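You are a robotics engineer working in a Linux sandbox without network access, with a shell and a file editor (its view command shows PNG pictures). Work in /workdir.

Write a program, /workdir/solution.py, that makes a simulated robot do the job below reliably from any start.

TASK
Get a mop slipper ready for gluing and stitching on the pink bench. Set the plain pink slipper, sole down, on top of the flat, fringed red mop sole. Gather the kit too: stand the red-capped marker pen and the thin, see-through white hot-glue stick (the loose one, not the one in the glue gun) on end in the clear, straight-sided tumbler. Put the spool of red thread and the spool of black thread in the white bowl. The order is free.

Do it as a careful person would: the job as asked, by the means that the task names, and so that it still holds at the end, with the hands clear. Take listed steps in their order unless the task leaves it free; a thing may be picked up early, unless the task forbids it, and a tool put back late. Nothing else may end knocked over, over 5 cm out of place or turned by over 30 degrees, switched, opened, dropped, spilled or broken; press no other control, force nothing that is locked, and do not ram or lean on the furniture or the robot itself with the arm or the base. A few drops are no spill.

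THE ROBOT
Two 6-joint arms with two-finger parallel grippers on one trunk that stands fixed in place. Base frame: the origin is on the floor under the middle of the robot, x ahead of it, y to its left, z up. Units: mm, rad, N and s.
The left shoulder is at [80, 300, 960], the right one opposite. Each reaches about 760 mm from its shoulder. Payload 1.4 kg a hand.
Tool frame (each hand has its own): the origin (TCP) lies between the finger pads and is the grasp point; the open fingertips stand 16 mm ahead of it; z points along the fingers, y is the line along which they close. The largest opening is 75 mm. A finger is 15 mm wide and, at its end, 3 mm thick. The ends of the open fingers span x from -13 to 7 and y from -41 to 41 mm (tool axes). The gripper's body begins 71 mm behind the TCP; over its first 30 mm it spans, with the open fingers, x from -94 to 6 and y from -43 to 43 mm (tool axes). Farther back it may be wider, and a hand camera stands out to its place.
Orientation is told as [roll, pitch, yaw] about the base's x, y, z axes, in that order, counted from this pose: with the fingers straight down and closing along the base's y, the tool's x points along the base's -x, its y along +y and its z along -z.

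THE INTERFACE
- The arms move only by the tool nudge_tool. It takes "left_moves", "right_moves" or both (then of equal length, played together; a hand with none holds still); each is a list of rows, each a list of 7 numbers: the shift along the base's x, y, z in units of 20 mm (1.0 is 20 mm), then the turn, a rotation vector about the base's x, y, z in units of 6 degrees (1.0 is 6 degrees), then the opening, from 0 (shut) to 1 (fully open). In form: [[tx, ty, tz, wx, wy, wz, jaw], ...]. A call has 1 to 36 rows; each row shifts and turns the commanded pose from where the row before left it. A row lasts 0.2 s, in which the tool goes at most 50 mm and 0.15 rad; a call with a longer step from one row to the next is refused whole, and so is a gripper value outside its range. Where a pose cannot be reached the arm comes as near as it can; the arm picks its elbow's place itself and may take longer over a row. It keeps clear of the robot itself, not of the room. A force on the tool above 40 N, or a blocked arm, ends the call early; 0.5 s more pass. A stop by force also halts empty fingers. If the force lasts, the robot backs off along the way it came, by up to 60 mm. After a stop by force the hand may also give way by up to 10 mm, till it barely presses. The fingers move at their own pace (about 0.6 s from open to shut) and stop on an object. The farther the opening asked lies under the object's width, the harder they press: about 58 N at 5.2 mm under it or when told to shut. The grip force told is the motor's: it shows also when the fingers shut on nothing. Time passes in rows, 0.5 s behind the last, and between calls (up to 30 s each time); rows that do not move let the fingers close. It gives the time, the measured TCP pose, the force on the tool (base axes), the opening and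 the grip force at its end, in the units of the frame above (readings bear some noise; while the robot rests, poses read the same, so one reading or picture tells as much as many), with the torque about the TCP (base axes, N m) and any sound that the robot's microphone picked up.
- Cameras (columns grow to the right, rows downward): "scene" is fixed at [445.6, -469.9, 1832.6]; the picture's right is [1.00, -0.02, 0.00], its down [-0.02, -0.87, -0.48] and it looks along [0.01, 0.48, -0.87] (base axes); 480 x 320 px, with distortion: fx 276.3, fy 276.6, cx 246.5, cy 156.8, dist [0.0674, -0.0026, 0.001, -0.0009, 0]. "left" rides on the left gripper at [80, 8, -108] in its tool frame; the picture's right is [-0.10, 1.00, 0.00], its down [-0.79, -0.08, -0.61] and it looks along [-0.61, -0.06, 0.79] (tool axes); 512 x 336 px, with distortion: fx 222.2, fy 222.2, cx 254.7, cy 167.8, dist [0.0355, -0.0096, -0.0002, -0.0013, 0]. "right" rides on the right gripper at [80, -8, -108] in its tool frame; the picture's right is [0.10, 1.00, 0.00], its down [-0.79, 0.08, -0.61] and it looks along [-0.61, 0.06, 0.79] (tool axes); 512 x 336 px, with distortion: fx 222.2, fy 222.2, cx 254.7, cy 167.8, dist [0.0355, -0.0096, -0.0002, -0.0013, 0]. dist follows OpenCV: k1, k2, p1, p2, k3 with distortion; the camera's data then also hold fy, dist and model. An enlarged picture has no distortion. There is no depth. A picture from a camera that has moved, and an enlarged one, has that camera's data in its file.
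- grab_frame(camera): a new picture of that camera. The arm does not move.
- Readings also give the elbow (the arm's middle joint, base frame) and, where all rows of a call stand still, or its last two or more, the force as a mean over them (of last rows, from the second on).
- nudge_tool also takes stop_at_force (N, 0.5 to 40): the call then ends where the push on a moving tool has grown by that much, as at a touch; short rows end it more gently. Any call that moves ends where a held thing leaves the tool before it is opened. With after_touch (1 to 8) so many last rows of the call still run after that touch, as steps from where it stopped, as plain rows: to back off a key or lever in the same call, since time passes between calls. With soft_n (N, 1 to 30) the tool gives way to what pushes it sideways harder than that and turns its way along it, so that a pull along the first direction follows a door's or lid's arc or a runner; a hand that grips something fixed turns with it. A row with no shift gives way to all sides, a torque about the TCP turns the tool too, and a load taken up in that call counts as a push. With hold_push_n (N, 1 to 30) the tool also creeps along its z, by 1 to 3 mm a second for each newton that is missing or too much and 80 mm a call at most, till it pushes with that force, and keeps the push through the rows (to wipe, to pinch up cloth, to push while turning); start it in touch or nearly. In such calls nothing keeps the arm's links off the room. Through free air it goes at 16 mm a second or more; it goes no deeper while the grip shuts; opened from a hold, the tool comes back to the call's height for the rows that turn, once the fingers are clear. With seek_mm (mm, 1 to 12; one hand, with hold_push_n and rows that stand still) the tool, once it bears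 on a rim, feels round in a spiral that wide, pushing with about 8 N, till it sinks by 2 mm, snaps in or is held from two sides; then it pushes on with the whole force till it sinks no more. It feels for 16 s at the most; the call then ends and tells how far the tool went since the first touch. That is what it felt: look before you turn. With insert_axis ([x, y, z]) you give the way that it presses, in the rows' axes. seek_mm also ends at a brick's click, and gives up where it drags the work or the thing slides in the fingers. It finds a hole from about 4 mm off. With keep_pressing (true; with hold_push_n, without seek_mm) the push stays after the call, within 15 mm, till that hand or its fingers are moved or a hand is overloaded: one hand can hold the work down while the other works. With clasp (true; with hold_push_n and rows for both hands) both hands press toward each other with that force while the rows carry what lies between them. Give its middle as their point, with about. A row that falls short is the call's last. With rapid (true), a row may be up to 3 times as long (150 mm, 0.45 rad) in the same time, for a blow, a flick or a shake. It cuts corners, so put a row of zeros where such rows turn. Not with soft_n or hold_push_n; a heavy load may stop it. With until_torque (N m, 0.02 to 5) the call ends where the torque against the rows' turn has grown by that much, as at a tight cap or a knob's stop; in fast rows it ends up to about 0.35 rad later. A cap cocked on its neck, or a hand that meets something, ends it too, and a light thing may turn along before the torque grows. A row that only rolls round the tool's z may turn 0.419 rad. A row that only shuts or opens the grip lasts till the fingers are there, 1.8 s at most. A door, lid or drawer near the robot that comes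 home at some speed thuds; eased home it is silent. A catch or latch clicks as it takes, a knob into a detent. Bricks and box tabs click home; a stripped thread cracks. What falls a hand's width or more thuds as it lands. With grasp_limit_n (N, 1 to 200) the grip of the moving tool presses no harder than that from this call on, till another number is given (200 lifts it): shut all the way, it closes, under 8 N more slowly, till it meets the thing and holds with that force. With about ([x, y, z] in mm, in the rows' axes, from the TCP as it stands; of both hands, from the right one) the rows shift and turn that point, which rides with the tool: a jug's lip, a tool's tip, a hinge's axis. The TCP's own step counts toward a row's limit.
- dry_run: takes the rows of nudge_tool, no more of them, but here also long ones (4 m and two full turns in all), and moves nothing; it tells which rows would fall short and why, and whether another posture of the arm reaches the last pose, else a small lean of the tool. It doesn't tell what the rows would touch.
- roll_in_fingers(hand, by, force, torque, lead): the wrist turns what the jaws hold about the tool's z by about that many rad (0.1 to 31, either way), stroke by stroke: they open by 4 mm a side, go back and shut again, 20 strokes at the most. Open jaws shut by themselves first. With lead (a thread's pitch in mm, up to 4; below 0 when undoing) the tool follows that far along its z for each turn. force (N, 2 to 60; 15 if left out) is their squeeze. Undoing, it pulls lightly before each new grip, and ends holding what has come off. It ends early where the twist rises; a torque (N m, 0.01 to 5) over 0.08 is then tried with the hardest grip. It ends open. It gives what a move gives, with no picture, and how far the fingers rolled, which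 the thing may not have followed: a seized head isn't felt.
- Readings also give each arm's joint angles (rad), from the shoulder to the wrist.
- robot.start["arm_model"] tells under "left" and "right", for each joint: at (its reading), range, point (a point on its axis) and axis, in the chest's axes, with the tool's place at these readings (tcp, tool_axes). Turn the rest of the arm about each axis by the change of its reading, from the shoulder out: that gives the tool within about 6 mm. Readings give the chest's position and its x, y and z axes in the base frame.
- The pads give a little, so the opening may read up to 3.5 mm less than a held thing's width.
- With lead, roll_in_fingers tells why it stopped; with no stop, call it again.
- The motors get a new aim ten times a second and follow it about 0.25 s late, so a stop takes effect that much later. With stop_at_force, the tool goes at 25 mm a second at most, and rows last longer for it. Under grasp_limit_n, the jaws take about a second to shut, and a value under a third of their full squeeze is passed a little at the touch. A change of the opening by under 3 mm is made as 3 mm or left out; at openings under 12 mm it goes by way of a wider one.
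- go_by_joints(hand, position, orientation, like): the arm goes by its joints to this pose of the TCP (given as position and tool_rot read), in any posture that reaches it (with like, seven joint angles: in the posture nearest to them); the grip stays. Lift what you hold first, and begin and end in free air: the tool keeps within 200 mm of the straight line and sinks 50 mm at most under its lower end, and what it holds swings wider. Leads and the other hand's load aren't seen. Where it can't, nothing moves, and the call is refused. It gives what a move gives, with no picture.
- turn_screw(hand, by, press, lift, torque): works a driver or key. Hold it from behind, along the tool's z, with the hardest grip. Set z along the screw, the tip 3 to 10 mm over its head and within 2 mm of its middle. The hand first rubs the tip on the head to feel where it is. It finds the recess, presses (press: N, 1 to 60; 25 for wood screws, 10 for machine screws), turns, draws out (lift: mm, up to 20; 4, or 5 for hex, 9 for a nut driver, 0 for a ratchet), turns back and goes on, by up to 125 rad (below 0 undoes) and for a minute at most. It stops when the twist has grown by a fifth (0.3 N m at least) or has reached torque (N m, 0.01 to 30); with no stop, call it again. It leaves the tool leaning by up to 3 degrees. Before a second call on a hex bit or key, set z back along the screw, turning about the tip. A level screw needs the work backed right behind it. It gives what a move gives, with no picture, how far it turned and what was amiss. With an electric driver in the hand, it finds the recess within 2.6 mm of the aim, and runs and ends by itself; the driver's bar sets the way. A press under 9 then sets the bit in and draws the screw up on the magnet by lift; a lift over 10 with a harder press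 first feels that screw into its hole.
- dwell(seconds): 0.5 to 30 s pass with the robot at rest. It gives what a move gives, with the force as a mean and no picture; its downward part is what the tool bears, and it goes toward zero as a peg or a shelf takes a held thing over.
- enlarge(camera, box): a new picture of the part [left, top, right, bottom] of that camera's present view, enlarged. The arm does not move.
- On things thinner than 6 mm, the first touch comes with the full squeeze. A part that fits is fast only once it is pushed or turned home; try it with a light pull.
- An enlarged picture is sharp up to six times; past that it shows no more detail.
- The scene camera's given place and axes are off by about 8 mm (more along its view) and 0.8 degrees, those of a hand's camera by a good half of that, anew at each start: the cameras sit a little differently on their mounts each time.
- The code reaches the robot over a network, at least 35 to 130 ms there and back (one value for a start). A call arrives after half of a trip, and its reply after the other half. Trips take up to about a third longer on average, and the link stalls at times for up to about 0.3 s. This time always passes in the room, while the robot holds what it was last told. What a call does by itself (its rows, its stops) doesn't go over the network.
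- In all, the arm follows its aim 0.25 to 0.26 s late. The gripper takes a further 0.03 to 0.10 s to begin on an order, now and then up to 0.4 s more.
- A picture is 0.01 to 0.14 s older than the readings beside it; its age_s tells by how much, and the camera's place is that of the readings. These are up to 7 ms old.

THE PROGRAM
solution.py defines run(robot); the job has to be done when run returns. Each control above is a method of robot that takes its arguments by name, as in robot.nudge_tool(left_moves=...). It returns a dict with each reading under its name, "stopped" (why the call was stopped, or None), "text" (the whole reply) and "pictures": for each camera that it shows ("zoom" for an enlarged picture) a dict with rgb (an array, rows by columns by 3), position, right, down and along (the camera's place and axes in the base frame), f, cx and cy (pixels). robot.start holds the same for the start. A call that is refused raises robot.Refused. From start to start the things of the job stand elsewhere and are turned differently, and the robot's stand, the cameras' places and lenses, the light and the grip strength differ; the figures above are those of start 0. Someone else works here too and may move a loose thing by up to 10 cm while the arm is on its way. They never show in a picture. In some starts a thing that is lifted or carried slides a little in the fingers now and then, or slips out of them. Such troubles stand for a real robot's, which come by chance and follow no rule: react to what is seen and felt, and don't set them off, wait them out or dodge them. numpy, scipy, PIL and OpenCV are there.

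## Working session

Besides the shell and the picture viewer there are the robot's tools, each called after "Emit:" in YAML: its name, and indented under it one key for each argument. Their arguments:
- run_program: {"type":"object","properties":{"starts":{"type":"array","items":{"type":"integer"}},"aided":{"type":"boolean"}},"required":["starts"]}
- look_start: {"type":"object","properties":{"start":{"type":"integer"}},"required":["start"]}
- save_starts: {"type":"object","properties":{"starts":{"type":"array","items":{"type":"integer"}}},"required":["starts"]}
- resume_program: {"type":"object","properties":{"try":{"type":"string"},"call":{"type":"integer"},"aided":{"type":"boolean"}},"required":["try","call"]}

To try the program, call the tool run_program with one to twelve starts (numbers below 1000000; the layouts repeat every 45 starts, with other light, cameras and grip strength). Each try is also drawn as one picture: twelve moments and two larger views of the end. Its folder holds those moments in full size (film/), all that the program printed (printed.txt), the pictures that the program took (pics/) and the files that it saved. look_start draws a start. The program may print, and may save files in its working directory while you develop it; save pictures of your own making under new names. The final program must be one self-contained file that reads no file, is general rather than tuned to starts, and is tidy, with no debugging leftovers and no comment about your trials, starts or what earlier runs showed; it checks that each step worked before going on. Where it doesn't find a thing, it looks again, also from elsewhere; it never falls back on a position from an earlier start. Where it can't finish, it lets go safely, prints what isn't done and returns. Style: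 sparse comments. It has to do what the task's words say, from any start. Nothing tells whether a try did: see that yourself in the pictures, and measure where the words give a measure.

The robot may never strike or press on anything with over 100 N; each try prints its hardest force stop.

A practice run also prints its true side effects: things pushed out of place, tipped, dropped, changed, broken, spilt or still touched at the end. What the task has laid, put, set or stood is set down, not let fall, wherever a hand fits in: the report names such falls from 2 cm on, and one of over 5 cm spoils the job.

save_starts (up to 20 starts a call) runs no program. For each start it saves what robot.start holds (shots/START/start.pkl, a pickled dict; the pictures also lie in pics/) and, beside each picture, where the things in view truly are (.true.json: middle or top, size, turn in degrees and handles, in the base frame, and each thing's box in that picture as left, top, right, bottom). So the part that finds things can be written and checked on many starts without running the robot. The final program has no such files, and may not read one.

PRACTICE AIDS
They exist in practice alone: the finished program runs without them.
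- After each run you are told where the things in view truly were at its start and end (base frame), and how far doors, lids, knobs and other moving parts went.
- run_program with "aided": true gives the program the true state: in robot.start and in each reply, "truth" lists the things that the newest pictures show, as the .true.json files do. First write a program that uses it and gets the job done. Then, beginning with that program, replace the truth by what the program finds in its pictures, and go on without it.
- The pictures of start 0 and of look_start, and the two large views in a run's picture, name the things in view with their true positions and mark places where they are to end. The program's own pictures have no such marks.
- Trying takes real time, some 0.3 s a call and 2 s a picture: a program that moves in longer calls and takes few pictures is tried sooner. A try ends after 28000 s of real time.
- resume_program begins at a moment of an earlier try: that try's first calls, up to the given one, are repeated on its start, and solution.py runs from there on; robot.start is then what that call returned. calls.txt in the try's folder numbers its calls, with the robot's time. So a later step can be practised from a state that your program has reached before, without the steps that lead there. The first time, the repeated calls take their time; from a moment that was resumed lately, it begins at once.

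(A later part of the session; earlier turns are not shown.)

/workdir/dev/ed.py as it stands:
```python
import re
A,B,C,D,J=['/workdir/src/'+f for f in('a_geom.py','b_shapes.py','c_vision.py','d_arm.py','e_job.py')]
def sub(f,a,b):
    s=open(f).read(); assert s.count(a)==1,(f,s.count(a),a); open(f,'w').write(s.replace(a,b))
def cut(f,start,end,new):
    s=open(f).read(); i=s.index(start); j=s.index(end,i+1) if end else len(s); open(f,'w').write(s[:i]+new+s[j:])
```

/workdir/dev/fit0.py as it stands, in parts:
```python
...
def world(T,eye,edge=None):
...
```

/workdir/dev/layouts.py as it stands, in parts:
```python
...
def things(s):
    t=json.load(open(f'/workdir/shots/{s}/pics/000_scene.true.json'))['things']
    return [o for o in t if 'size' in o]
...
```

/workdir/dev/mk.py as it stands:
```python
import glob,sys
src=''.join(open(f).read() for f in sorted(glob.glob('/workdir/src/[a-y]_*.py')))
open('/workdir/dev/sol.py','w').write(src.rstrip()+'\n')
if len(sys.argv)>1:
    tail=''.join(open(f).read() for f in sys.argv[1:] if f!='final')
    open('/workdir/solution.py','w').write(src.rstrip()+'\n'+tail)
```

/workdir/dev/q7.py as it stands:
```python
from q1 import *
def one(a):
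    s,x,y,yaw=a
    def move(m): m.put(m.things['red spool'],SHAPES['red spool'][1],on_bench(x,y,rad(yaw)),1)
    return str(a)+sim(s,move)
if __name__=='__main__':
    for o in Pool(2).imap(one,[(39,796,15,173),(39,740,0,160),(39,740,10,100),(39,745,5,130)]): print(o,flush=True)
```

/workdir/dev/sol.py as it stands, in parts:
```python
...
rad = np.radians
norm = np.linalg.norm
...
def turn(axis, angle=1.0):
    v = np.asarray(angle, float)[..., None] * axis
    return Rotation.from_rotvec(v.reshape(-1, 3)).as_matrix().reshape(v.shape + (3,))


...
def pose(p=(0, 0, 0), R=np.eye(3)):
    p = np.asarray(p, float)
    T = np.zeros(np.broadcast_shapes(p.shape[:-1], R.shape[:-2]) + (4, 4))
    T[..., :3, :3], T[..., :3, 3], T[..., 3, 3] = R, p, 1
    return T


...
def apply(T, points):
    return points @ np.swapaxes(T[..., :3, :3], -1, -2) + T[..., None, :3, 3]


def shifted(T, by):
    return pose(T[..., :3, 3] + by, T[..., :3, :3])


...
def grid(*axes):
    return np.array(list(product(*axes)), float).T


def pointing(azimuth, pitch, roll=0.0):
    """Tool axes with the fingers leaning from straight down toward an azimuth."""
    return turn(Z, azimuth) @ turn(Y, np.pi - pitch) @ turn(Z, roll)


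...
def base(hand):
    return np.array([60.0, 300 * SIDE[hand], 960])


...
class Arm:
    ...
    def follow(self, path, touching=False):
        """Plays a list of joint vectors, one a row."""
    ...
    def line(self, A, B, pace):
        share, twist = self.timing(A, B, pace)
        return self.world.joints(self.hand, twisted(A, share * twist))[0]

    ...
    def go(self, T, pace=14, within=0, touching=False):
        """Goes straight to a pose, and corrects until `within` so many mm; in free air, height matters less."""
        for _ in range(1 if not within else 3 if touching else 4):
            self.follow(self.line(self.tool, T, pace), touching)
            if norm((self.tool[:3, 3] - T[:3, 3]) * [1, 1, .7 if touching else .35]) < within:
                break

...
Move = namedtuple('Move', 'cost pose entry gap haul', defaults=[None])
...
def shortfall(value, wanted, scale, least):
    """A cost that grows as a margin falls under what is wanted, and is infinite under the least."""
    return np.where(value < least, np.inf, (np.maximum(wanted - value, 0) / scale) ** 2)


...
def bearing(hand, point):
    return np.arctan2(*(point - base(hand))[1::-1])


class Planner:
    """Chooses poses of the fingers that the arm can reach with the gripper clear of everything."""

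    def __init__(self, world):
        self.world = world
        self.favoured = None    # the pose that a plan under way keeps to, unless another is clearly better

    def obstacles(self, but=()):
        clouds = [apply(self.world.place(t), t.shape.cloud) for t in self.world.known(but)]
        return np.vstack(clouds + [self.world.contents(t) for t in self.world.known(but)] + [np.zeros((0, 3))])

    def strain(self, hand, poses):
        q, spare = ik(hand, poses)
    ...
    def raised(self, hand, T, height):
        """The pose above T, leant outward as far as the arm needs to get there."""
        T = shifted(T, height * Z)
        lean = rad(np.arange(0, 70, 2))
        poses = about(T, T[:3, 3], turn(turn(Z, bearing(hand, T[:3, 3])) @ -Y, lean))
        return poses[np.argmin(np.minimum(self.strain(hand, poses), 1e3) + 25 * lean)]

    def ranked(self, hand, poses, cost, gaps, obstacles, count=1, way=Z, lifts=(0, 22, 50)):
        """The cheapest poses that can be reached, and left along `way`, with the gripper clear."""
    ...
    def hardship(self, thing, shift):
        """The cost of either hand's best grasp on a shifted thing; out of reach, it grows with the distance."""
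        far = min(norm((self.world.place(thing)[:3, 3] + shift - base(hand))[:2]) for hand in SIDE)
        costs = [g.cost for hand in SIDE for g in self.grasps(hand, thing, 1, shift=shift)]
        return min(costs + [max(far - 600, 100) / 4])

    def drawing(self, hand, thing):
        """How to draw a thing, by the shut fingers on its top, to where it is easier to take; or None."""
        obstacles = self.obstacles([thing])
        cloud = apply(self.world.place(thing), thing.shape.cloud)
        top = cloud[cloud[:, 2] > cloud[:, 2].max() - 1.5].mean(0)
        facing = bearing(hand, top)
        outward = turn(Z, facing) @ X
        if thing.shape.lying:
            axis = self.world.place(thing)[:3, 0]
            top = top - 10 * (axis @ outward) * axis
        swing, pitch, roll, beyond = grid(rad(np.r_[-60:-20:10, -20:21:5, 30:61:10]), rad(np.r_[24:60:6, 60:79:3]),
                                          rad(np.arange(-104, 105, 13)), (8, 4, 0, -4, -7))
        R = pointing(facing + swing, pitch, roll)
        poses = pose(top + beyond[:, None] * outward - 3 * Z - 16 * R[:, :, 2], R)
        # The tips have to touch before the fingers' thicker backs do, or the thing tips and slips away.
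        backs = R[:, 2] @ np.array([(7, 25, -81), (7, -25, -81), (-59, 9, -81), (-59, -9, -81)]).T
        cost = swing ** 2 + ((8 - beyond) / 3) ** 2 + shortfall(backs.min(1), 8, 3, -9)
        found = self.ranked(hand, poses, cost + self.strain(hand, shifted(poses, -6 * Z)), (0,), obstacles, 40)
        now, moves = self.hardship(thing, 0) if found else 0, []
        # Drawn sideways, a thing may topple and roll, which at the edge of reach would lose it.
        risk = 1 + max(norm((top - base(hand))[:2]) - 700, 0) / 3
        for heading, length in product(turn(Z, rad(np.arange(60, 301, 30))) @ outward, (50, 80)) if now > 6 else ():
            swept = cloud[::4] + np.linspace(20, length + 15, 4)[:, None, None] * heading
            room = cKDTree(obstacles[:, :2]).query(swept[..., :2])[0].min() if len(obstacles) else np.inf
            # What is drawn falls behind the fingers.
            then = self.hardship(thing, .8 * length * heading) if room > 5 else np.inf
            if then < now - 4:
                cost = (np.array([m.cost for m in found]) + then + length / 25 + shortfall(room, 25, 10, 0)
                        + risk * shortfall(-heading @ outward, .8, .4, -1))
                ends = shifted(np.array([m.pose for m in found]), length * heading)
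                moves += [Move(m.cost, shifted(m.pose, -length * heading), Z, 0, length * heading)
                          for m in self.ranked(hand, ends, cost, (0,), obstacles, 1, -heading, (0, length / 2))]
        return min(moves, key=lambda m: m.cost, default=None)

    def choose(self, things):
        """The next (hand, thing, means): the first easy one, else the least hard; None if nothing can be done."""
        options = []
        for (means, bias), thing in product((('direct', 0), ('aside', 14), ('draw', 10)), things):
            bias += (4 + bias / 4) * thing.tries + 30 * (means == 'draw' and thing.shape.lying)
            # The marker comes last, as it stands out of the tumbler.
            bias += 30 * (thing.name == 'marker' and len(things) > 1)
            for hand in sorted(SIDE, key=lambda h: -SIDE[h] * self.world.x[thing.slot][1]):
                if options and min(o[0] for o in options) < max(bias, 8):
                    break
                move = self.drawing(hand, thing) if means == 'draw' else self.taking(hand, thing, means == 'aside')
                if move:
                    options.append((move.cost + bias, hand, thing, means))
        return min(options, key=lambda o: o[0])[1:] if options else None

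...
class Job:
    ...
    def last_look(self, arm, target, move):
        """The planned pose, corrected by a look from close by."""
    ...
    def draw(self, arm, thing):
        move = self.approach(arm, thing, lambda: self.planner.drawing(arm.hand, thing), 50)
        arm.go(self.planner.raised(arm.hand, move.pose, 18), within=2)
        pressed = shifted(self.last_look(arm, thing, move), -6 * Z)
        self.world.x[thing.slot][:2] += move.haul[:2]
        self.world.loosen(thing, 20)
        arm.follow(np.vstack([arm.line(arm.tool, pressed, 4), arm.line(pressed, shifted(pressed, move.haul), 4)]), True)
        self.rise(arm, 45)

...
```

```bash
cd /workdir/dev && python3 - <<'E'
from ed import *
cut(D,'''    def drawing(self, hand, thing):''','''    def choose(self, things):''','''    def drawing(self, hand, thing):
        """How to draw a thing, by the shut fingers on its top, to where it is easier to take; or None."""
        obstacles, place = self.obstacles([thing]), self.world.place(thing)
        cloud = apply(place, thing.shape.cloud)
        top = cloud[cloud[:, 2] > cloud[:, 2].max() - 1.5].mean(0)
        facing, far = bearing(hand, top), norm((top - base(hand))[:2]) > 740
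        outward = turn(Z, facing) @ X
        top = top - 10 * thing.shape.lying * (place[:3, 0] @ outward) * place[:3, 0]
        swing, pitch, roll, beyond = grid(rad(np.r_[-60:-20:10, -20:21:5, 30:61:10]), rad(np.r_[24:60:6, 60:79:3]),
                                          rad(np.arange(-104, 105, 13)), (8, 4, 0, -4, -7))
        R = pointing(facing + swing, pitch, roll)
        poses = pose(top + beyond[:, None] * outward - 3 * Z - 16 * R[:, :, 2], R)
        # The tips have to touch before the fingers' thicker backs do, or the thing tips and slips away.
        backs = R[:, 2] @ np.array([(7, 25, -81), (7, -25, -81), (-59, 9, -81), (-59, -9, -81)]).T
        cost = (swing ** 2 + ((8 - beyond) / 3) ** 2 + shortfall(backs.min(1), 8, 3, -9)
                + self.strain(hand, shifted(poses, -6 * Z)))
        entry = Z - .4 * far * outward
        found = self.ranked(hand, poses, cost, (0,), obstacles, 60, entry)
        now, moves = self.hardship(thing, 0) if found else 0, []
        # Drawn sideways, a thing may topple and roll, which at the edge of reach would lose it.
        veers = rad([-30, -15, 0, 15, 30] if far else np.arange(-120, 121, 30))
        for veer, length in product(veers, (50, 80)) if now > 6 else ():
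            heading = turn(Z, veer) @ -outward
            swept = cloud[::4] + np.linspace(20, length + 15, 4)[:, None, None] * heading
            room = cKDTree(obstacles[:, :2]).query(swept[..., :2])[0].min() if len(obstacles) else np.inf
            # What is drawn falls behind the fingers.
            then = self.hardship(thing, .8 * length * heading) if room > 5 else np.inf
            if then < now - 4 or now >= then >= self.UNGRASPABLE:
                cost = (np.array([m.cost for m in found]) + then + length / 25 + shortfall(room, 25, 10, 0)
                        + shortfall(np.cos(veer), 1, .5, -1))
                behind = 9 * (not thing.shape.lying) * np.sin(veer) * np.cross(Z, outward)
                ends = shifted(np.array([m.pose for m in found]), behind + length * heading)
                moves += [Move(m.cost, shifted(m.pose, -length * heading), entry, 0, length * heading)
                          for m in self.ranked(hand, ends, cost, (0,), obstacles, 1, -heading, (0, length / 2, length))]
        return min(moves, key=lambda m: m.cost, default=None)

''')
sub(D,"return min(costs + [max(far - 600, 100) / 4])","return min(costs + [self.UNGRASPABLE + max(far - 700, 0) / 4])")
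sub(D,'''gripper clear of everything."""

''','''gripper clear of everything."""
    UNGRASPABLE = 25

''')
sub(J,'''        arm.go(self.planner.raised(arm.hand, move.pose, 18), within=2)
        pressed = shifted(self.last_look(arm, thing, move), -6 * Z)
''','''        arm.go(shifted(move.pose, 18 * move.entry), within=2)
        T = self.last_look(arm, thing, move)
        stations = [arm.tool, shifted(T, 3 * Z), shifted(T, -8 * Z), shifted(T, move.haul - 8 * Z)]
''')
sub(J,'''        arm.follow(np.vstack([arm.line(arm.tool, pressed, 4), arm.line(pressed, shifted(pressed, move.haul), 4)]), True)
''','''        arm.follow(np.vstack([arm.line(A, B, 4) for A, B in zip(stations, stations[1:])]), touching=True)
''')
E
python3 mk.py; python3 q1.py 16 18 39 41; sed -i 's/(39,745,5,130)/(39,714,-22,3)/' q7.py; python3 q7.py
cat > only.py <<'E'

_init = Job.__init__
def _only(self, robot):
    _init(self, robot); self.items = [self.world.things[n] for n in ('red spool', 'black spool')]
Job.__init__ = _only
E
```

```text
16 s b g | DRAW re right 11 p69r52 [-25. -76.] tip[ 6.  9. 40.] r m 22s
18 s b g m | DRAW re right 42 p72r91 [-63. -50.] tip[-5.  1. 40.] | re 6+2 p59r9>p49r0 17s
39 s b g | DRAW re left 20 p72r-55 [-46.  20.] tip[ 4. -2. 40.] | reL 8+3 p63r34>p54r65 m 20s
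41 s b g | re 11+3 p59r-19>p54r0 m 20s
(39, 796, 15, 173)39 s b g m | DRAW re left 74 p69r-79 [-31.  39.] tip[-16.   4.  24.] | DRAW re left 19 p59r-98 [-52.  61.] tip[-2. -2. 24.] | reL 11+4 p51r15>p16r58 24s
(39, 740, 0, 160)39 s b g m | DRAW re left 34 p59r-85 [-30.  40.] tip[-2.  0. 24.] | reL 23+4 p54r22>p16r57 24s
(39, 740, 10, 100)39 s b g m | DRAW re left 29 p63r-88 [-48.  64.] tip[ 6.  2. 24.] | reL 12+4 p51r39>p16r58 23s
(39, 714, -22, 3)39 s b g m | DRAW re left 26 p59r-79 [-3. 50.] tip[-2. -4. 24.] | reL 19+4 p53r-38>p5r0 27s
```

```bash
cd /workdir; ls; ls dev; wc -l src/*.py; cat dev/only.py; cat dev/mk.py
```

```text
dev
pics
runs
shots
solution.py
solution_027.py.bak
src
src_bak1
src_bak2
src_bak3
src_bak4
start0
a.png
b.png
c.png
c1.py
c2.py
c3.py
c4.py
c5.npy
c5.py
c6.py
cal
chk.py
core0.py
d1.py
e1.py
e2.py
e3.py
e4.py
e5.py
e6.py
ed.py
ex1.py
ex2.py
ex3.py
ex4.py
exp_cal.py
exp_grasp.py
exp_sag.py
f.py
fit0.py
g1.py
g2.py
g3.py
h1.py
hand.pkl
hand2.pkl
k1.py
k10.py
k11.py
k12.py
k13.py
k14.py
k15.py
k16.py
k17.py
k1a.txt
k2.py
k3.py
k4.py
k5.py
k6.py
k7.py
k8.py
k9.py
l2.py
lay.png
lay2.png
layouts.py
m0.png
m1.py
m18.png
m2.py
m27.png
m36.png
m9.png
mk.py
mont.py
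n.sh
only.py
p1.py
p2.py
p3.py
p4.py
p5.py
q1.py
q1.txt
q2.py
q3.py
q3.txt
q4.py
q5.py
q6.py
q7.py
replay.py
rp.py
rp2.py
s.py
scenecal.pkl
scenecal2.pkl
sol.py
t1.py
t2.py
t3.py
t4.py
t5.py
t6.py
t7.py
t8.py
tail.py
tile.py
tips.py
u.py
v.py
v1.py
v2.py
v3.py
v4.py
views.pkl
vis0.py
w1.py
w2.py
w3.py
w4.py
w5.py
w6.py
w7.py
x1.py
x10.py
x11.py
x12.py
x13.py
x14.py
x2.py
x3.py
x4.py
x5.py
x6.py
x7.py
x8.py
x9.py
  153 src/a_geom.py
  185 src/b_shapes.py
  491 src/c_vision.py
  442 src/d_arm.py
  364 src/e_job.py
 1635 total

_init = Job.__init__
def _only(self, robot):
    _init(self, robot); self.items = [self.world.things[n] for n in ('red spool', 'black spool')]
Job.__init__ = _only
import glob,sys
src=''.join(open(f).read() for f in sorted(glob.glob('/workdir/src/[a-y]_*.py')))
open('/workdir/dev/sol.py','w').write(src.rstrip()+'\n')
if len(sys.argv)>1:
    tail=''.join(open(f).read() for f in sys.argv[1:] if f!='final')
    open('/workdir/solution.py','w').write(src.rstrip()+'\n'+tail)
```

```bash
cd /workdir; cat src/e_job.py
```

```text
# ---------------------------------------------------------------- the job

class Job:
    # Vantage points of the right hand (x, y, z, pitch, roll); the left hand's are mirrored.
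    VANTAGES = [(400, -250, 995, 14, 0), (480, -170, 990, 27, 30), (490, -360, 990, 27, -35), (515, -250, 995, 14, 0)]
    FURTHER = [(450, -200, 1090, 25, 0), (480, -60, 990, 30, -20), (560, -250, 1000, 40, 60), (480, -450, 990, 30, 10),
               (330, -250, 990, 5, 0)]
    ENTRY = {'bowl': 66, 'tumbler': 115, 'mop sole': 45}

    def __init__(self, robot):
        self.robot = robot
        self.world = Map(robot.start)
        self.planner = Planner(self.world)
        self.arms = {hand: Arm(robot, hand, self.world) for hand in SIDE}
        self.items = [self.world.things[name] for name in GOALS]
        self.plain = {}

    def goal(self, thing):
        return self.world.things[GOALS[thing.name]]

    # ---- looking

    def view(self, camera, reply):
        view = View(next(iter(reply['pictures'].values())), camera)
        if camera in SIDE:
            view.joints = self.arms[camera].q
        view.pose = self.world.eye(view, self.world.x)
        for arm in self.arms.values():
            if arm.held and camera in (arm.hand, 'scene'):
                view.paint(view.robot, apply(arm.tool @ arm.grip, arm.held.shape.cloud), 5, 254)
            if camera == arm.hand:
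                for points, _ in gripper_parts(arm.gap)[:3]:
                    view.paint(view.robot, apply(arm.tool, points), 3, 255)
            elif camera == 'scene':
                for points, padding in gripper_parts(arm.gap):
                    view.paint(view.robot, apply(arm.tool, points), padding + 4, 255)
                joints = skeleton(arm.hand, arm.q)
                view.paint(view.robot, joints[:2], 55, 255)
                view.paint(view.robot, joints[1:], 55, 255)
                view.paint(view.robot, joints[2] - [[0], [75]] * jacobian(arm.hand, arm.q)[3:, 4], 45, 255)
        if camera not in self.plain:
            uv = view.project(grid(np.arange(520, 850, 15), np.arange(-450, 500, 15), (BENCH,)).T)
            uv = uv[view.inside(uv)]
            self.plain[camera] = np.median(view.sample(view.rgb, uv[view.sample(view.robot, uv) == 0]), 0)
        view.plain = self.plain[camera]
        return view

    def snap(self, camera):
        return self.view(camera, self.robot.grab_frame(camera=camera))

    def zoom(self, point, width, height=35):
        """The scene camera's enlarged view round a point over the bench."""
        wide = View(self.robot.start['pictures']['scene'], 'scene')
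        wide.pose = self.world.eye(wide, self.world.x)
        point = np.r_[point[:2], BENCH + height]
        half = max(40, width / 2 * wide.scale(point)) * np.array([1, 2 / 3])
        middle = np.clip(wide.project(point[None])[0], half, wide.size - half)
        return self.view('scene', self.robot.enlarge(camera='scene', box=np.r_[middle - half, middle + half].tolist()))

    def close_up(self, thing):
        return self.zoom(self.world.x[thing.slot], 640 if isinstance(thing.shape, Convex) else 480,
                         110 if thing.name == 'tumbler' else 35)

    def overview(self):
        return [self.zoom(np.array(p), 640) for p in product((540, 740), (-380, -120, 140, 410))]

    def locate(self, thing, views):
        """Searches round a thing's last place, and all over the bench once that has failed."""
        near = self.world.x[thing.slot].any() and (thing.searches < 2 or thing.stowed is not None)
        support, shape, place = self.world.search(thing, views, 280 if near else np.inf)
        if support > thing.proof:
            self.world.put(thing, shape, place, 8)

    def review(self, views, *targets):
        """Takes pictures into the map and follows up things that have left their place.

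        Gives the things that it has lost track of, each with the share of its place that was in view.
        """
        seen = [self.world.fuse(view) for view in views]
        astray = {}
        for thing in self.world.known():
            support, share = np.array([s.get(thing, (0, 0)) for s in seen]).T
            support, share = support @ share / max(share.sum(), 1e-6), share.sum()
            enough = .15 if share < .35 else .93 if thing in targets else min(.3 if targets else .5, thing.proof)
            if share < .15 or support > enough:
                continue
            better, shape, place = self.world.search(thing, views, 140 if support < .7 else 25)
            if better > max(thing.proof, support + .03):
                self.world.put(thing, shape, place, 6)
                for view in views:
                    self.world.fuse(view)
            elif support < min(.3, thing.proof / 2):
                astray[thing] = share
        return astray

    def take_stock(self, views, *targets):
        for thing, share in self.review(views, *targets).items():
            thing.known = share < .6

    def look_around(self):
        views = self.overview()
        self.take_stock(views)
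        for thing in self.world.things.values():
            if not thing.known and not thing.done and all(thing is not arm.held for arm in self.arms.values()):
                self.locate(thing, views)

    def vantage(self, arm, x, y, z, pitch, roll):
        point = np.array([x, -y * SIDE[arm.hand], z], float)
        T = pose(point, pointing(bearing(arm.hand, point), rad(pitch), -rad(roll) * SIDE[arm.hand]))
        self.travel(arm, T)
        return self.snap(arm.hand)

    def survey(self):
        for arm in self.arms.values():
            if arm.tool[2, 3] < BENCH + 120:
                arm.go(shifted(arm.tool, [-60, 0, 80]), 30)
            self.park(arm)
        self.snap('scene')
        views = self.overview()
        for thing in self.world.things.values():
            self.locate(thing, views)
        for view in views:
            self.world.fuse(view)
        for arm in self.arms.values():
            views = [self.vantage(arm, *v) for v in self.VANTAGES]
            self.world.fuse_fingertips(views, arm.gap)
            self.take_stock(views)
            for thing in self.world.things.values():
                if not thing.known:
                    self.locate(thing, views)
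            self.park(arm)
        self.world.find_front(self.snap('scene'))

    def find(self, thing):
        """Looks for a thing with the arms out of the way, and then from each hand."""
        thing.searches += 1
        self.look_around()
        for arm in sorted(self.arms.values(), key=lambda a: -SIDE[a.hand] * self.world.x[thing.slot][1]):
            for vantage in self.VANTAGES + self.FURTHER:
                if thing.known or thing.done:
                    break
                view = self.vantage(arm, *vantage)
                self.review([view])
                self.locate(thing, [view])
                thing.done = thing in self.items and self.world.in_place(thing, view)
            self.park(arm)
        if thing.stowed is not None and not thing.done:
            self.check(thing)

    def check(self, thing):
        """Sees whether a thing is where it belongs, or else where it is."""
        if not thing.known and thing.stowed is None:
            self.look_around()
        goal = self.goal(thing)
        views = [self.close_up(goal)]
        if thing.known and norm((self.world.x[thing.slot] - self.world.x[goal.slot])[:2]) > 60:
            views.append(self.close_up(thing))
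        self.take_stock(views, thing, goal)
        thing.done = self.world.in_place(thing, views[0], expected=thing.done or thing.searches > 0)

    # ---- handling

    def travel(self, arm, T):
        arm.follow(self.planner.route(arm, T))

    def park(self, arm):
        T = pose((235, 300 * SIDE[arm.hand], 975), pointing(0, 0))
        if norm(arm.tool[:3, 3] - T[:3, 3]) > 40:
            self.travel(arm, T)

    def rise(self, arm, height, pace=12):
        arm.go(self.planner.raised(arm.hand, arm.tool, height), pace)

    def look(self, arm, target):
        """Brings the target's place and a held pen's grip up to date."""
        views = [self.close_up(target)]
        if target.name != 'tumbler':
            views.insert(0, self.snap(arm.hand))
        for thing in self.review(views, target):
            # A doubt that a look from afar has once cleared up is put down to glare or a hidden view.
            if not thing.doubted and norm(self.world.x[thing.slot][:2] - arm.tool[:2, 3]) < 250:
                thing.doubted = True
                raise Setback(f'the {thing.name} is not where it was')
        if target.name == 'tumbler' and arm.tool[2, 3] > BENCH + 190:
            support, grip = self.world.in_hand(arm.held, arm.tool, arm.grip, views[0])
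            if support > .5:
                arm.grip = grip

    def last_look(self, arm, target, move):
        """The planned pose, corrected by a look from close by."""
        before = self.world.place(target)
        self.look(arm, target)
        after = self.world.place(target)
        if norm(after[:3, 3] - before[:3, 3]) > 10 or (after[:3, 0] @ before[:3, 0] < .98):
            raise Setback(f'the {target.name} has moved')
        return after @ inv(before) @ move.pose

    def approach(self, arm, target, plan, height):
        """Hovers over the planned pose until a fresh look at the target agrees with the plan."""
        move = None
        for attempt in range(5):
            self.planner.favoured = move and move.pose
            move = plan()
            self.planner.favoured = None
            if move is None:
                raise Setback(f'no way to reach the {target.name}')
            hover = self.planner.raised(arm.hand, shifted(move.pose, height * (move.entry - Z)), height)
            twist = twist_between(arm.tool, hover)
            if not arm.held and arm.jaw != move.gap:
                arm.set_jaw(move.gap)
            if attempt and norm(twist[:3]) < 30 and norm(twist[3:]) < .25:
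                arm.go(hover, within=2)
                return move
            self.travel(arm, hover)
            self.look(arm, target)
        raise Setback(f'the {target.name} does not keep its place')

    def take(self, arm, thing, aside):
        move = self.approach(arm, thing, lambda: self.planner.taking(arm.hand, thing, aside), 70)
        above = thing.shape.cloud[:, 2].max() + BENCH + 6 - apply(move.pose, 16 * Z)[0, 2]
        arm.go(self.planner.raised(arm.hand, move.pose, above), within=2)
        T = self.last_look(arm, thing, move)
        arm.go(self.planner.raised(arm.hand, T, above), within=1.2)
        if thing.name == 'glue stick':
            arm.go(shifted(T, -4 * Z), 6, touching=True)
        else:
            arm.go(T, 7, within=2, touching=True)
        grip, width = seated(thing.shape, inv(T) @ self.world.place(thing))
        self.world.loosen(thing, 8)
        arm.shut()
        if not (width / 2 < arm.gap < width + 3.5 if isinstance(thing.shape, Lathe) else arm.gap > 15):
            raise Setback(f'the fingers missed the {thing.name}')
        arm.held, arm.grip = thing, shifted(grip, (inv(arm.tool) @ T)[:3, 3] * [1, 0, 1])
        thing.known, thing.stowed = False, None

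    def set_down(self, arm, thing, aside):
        def plan():
            return self.planner.setting(arm.hand, thing, arm.grip, aside)

        goal = self.goal(thing)
        if aside:
            move = plan()
            if move is None:
                raise Setback(f'no room for the {thing.name}')
            self.travel(arm, self.planner.raised(arm.hand, move.pose, 45))
        elif goal.known:
            move = self.approach(arm, goal, plan, self.ENTRY[goal.name])
        else:
            raise Setback(f'the {goal.name} is not to be seen')
        arm.go(shifted(move.pose, 12 * move.entry), 12, within=1.5)
        T = move.pose if aside else self.last_look(arm, goal, move)
        try:
            arm.go(T, 5, touching=True)
        except Setback:
            if not arm.held or norm(arm.tool[:3, 3] - T[:3, 3]) > 18:
                raise
        self.let_go(arm, move.gap, None if aside else goal)

    def let_go(self, arm, gap, goal=None):
        thing, place, arm.held = arm.held, arm.tool @ arm.grip, None
        if goal is None:
            self.world.put(thing, thing.shape if thing.shape.lying else SHAPES[thing.name][0], place, 8)
        elif goal.name == 'mop sole':
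            self.world.put(thing, SHAPES[thing.name][1], place, 8)
        else:
            thing.stowed = shifted(place, -self.world.place(goal)[:3, 3])
        arm.set_jaw(gap)
        self.rise(arm, 65)

    def deliver(self, arm, thing, aside):
        self.take(arm, thing, aside)
        taken, lifted = arm.tool, self.planner.raised(arm.hand, arm.tool, 45)
        for attempt in range(4):
            try:
                if norm(arm.tool[:3, 3] - taken[:3, 3]) < 30:
                    arm.go(lifted, 10)
                else:
                    self.rise(arm, max(20, lifted[2, 3] + 160 * (GOALS[thing.name] == 'tumbler') + 30 - arm.tool[2, 3]))
                    self.travel(arm, lifted)
                    self.look_around()
                return self.set_down(arm, thing, aside or attempt == 3)
            except Setback:
                if not arm.held:
                    raise
        self.travel(arm, lifted)

    def draw(self, arm, thing):
        move = self.approach(arm, thing, lambda: self.planner.drawing(arm.hand, thing), 50)
        arm.go(shifted(move.pose, 18 * move.entry), within=2)
        T = self.last_look(arm, thing, move)
        stations = [arm.tool, shifted(T, 3 * Z), shifted(T, -8 * Z), shifted(T, move.haul - 8 * Z)]
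        self.world.x[thing.slot][:2] += move.haul[:2]
        self.world.loosen(thing, 20)
        arm.follow(np.vstack([arm.line(A, B, 4) for A, B in zip(stations, stations[1:])]), touching=True)
        self.rise(arm, 45)

    def withdraw(self, arm):
        """Lets go where the hand is, if it is down among the things, and parks."""
        for _ in range(3):
            try:
                if arm.held:
                    low = apply(arm.tool @ arm.grip, arm.held.shape.cloud)[:, 2].min()
                    arm.go(shifted(arm.tool, (BENCH - low) * Z), 7, touching=True)
                    self.let_go(arm, arm.opening)
                if arm.jaw == 0:
                    arm.set_jaw(arm.opening if arm.gap > 2 else 14)
                if arm.tool[2, 3] < BENCH + 80:
                    self.rise(arm, 50)
                return self.park(arm)
            except (Setback, self.robot.Refused):
                continue

    def step(self):
        """Sees to one thing. False when nothing more can be done."""
        pending = [t for t in self.items if not t.done and t.tries < 7]
        wanted = [t for t in self.world.things.values() if t in pending or (pending and t not in self.items)]
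        for thing in wanted:
            if not thing.known and not thing.done and not thing.searches:
                self.find(thing)
        choice = self.planner.choose([t for t in pending if t.known and self.goal(t).known])
        if choice is None:
            missing = [t for t in wanted if not t.known and not t.done and t.searches < 2]
            for thing in missing[:1]:
                self.find(thing)
            return bool(missing)
        hand, thing, means = choice
        arm = self.arms[hand]
        thing.tries += .5 if means == 'draw' else 1
        with suppress(Setback):
            if means == 'draw':
                self.draw(arm, thing)
            else:
                self.deliver(arm, thing, means == 'aside')
        self.withdraw(arm)
        self.check(thing)
        return True

    def still_holds(self):
        """Looks once more at all that was done."""
        done = [t for t in self.items if t.done]
        for thing in done:
            self.check(thing)
        return all(t.done for t in done)

    def work(self):
        surveyed = False
        for _ in range(40):
            try:
                if not surveyed:
                    self.survey()
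                    surveyed = True
                if not self.step() and self.still_holds():
                    break
            except (Setback, self.robot.Refused):
                for arm in self.arms.values():
                    self.withdraw(arm)


def run(robot):
    job = Job(robot)
    job.work()
    for thing in job.items:
        if not thing.done:
            print(f'Not done: the {thing.name} is not in its place ({GOALS[thing.name]}).')
```

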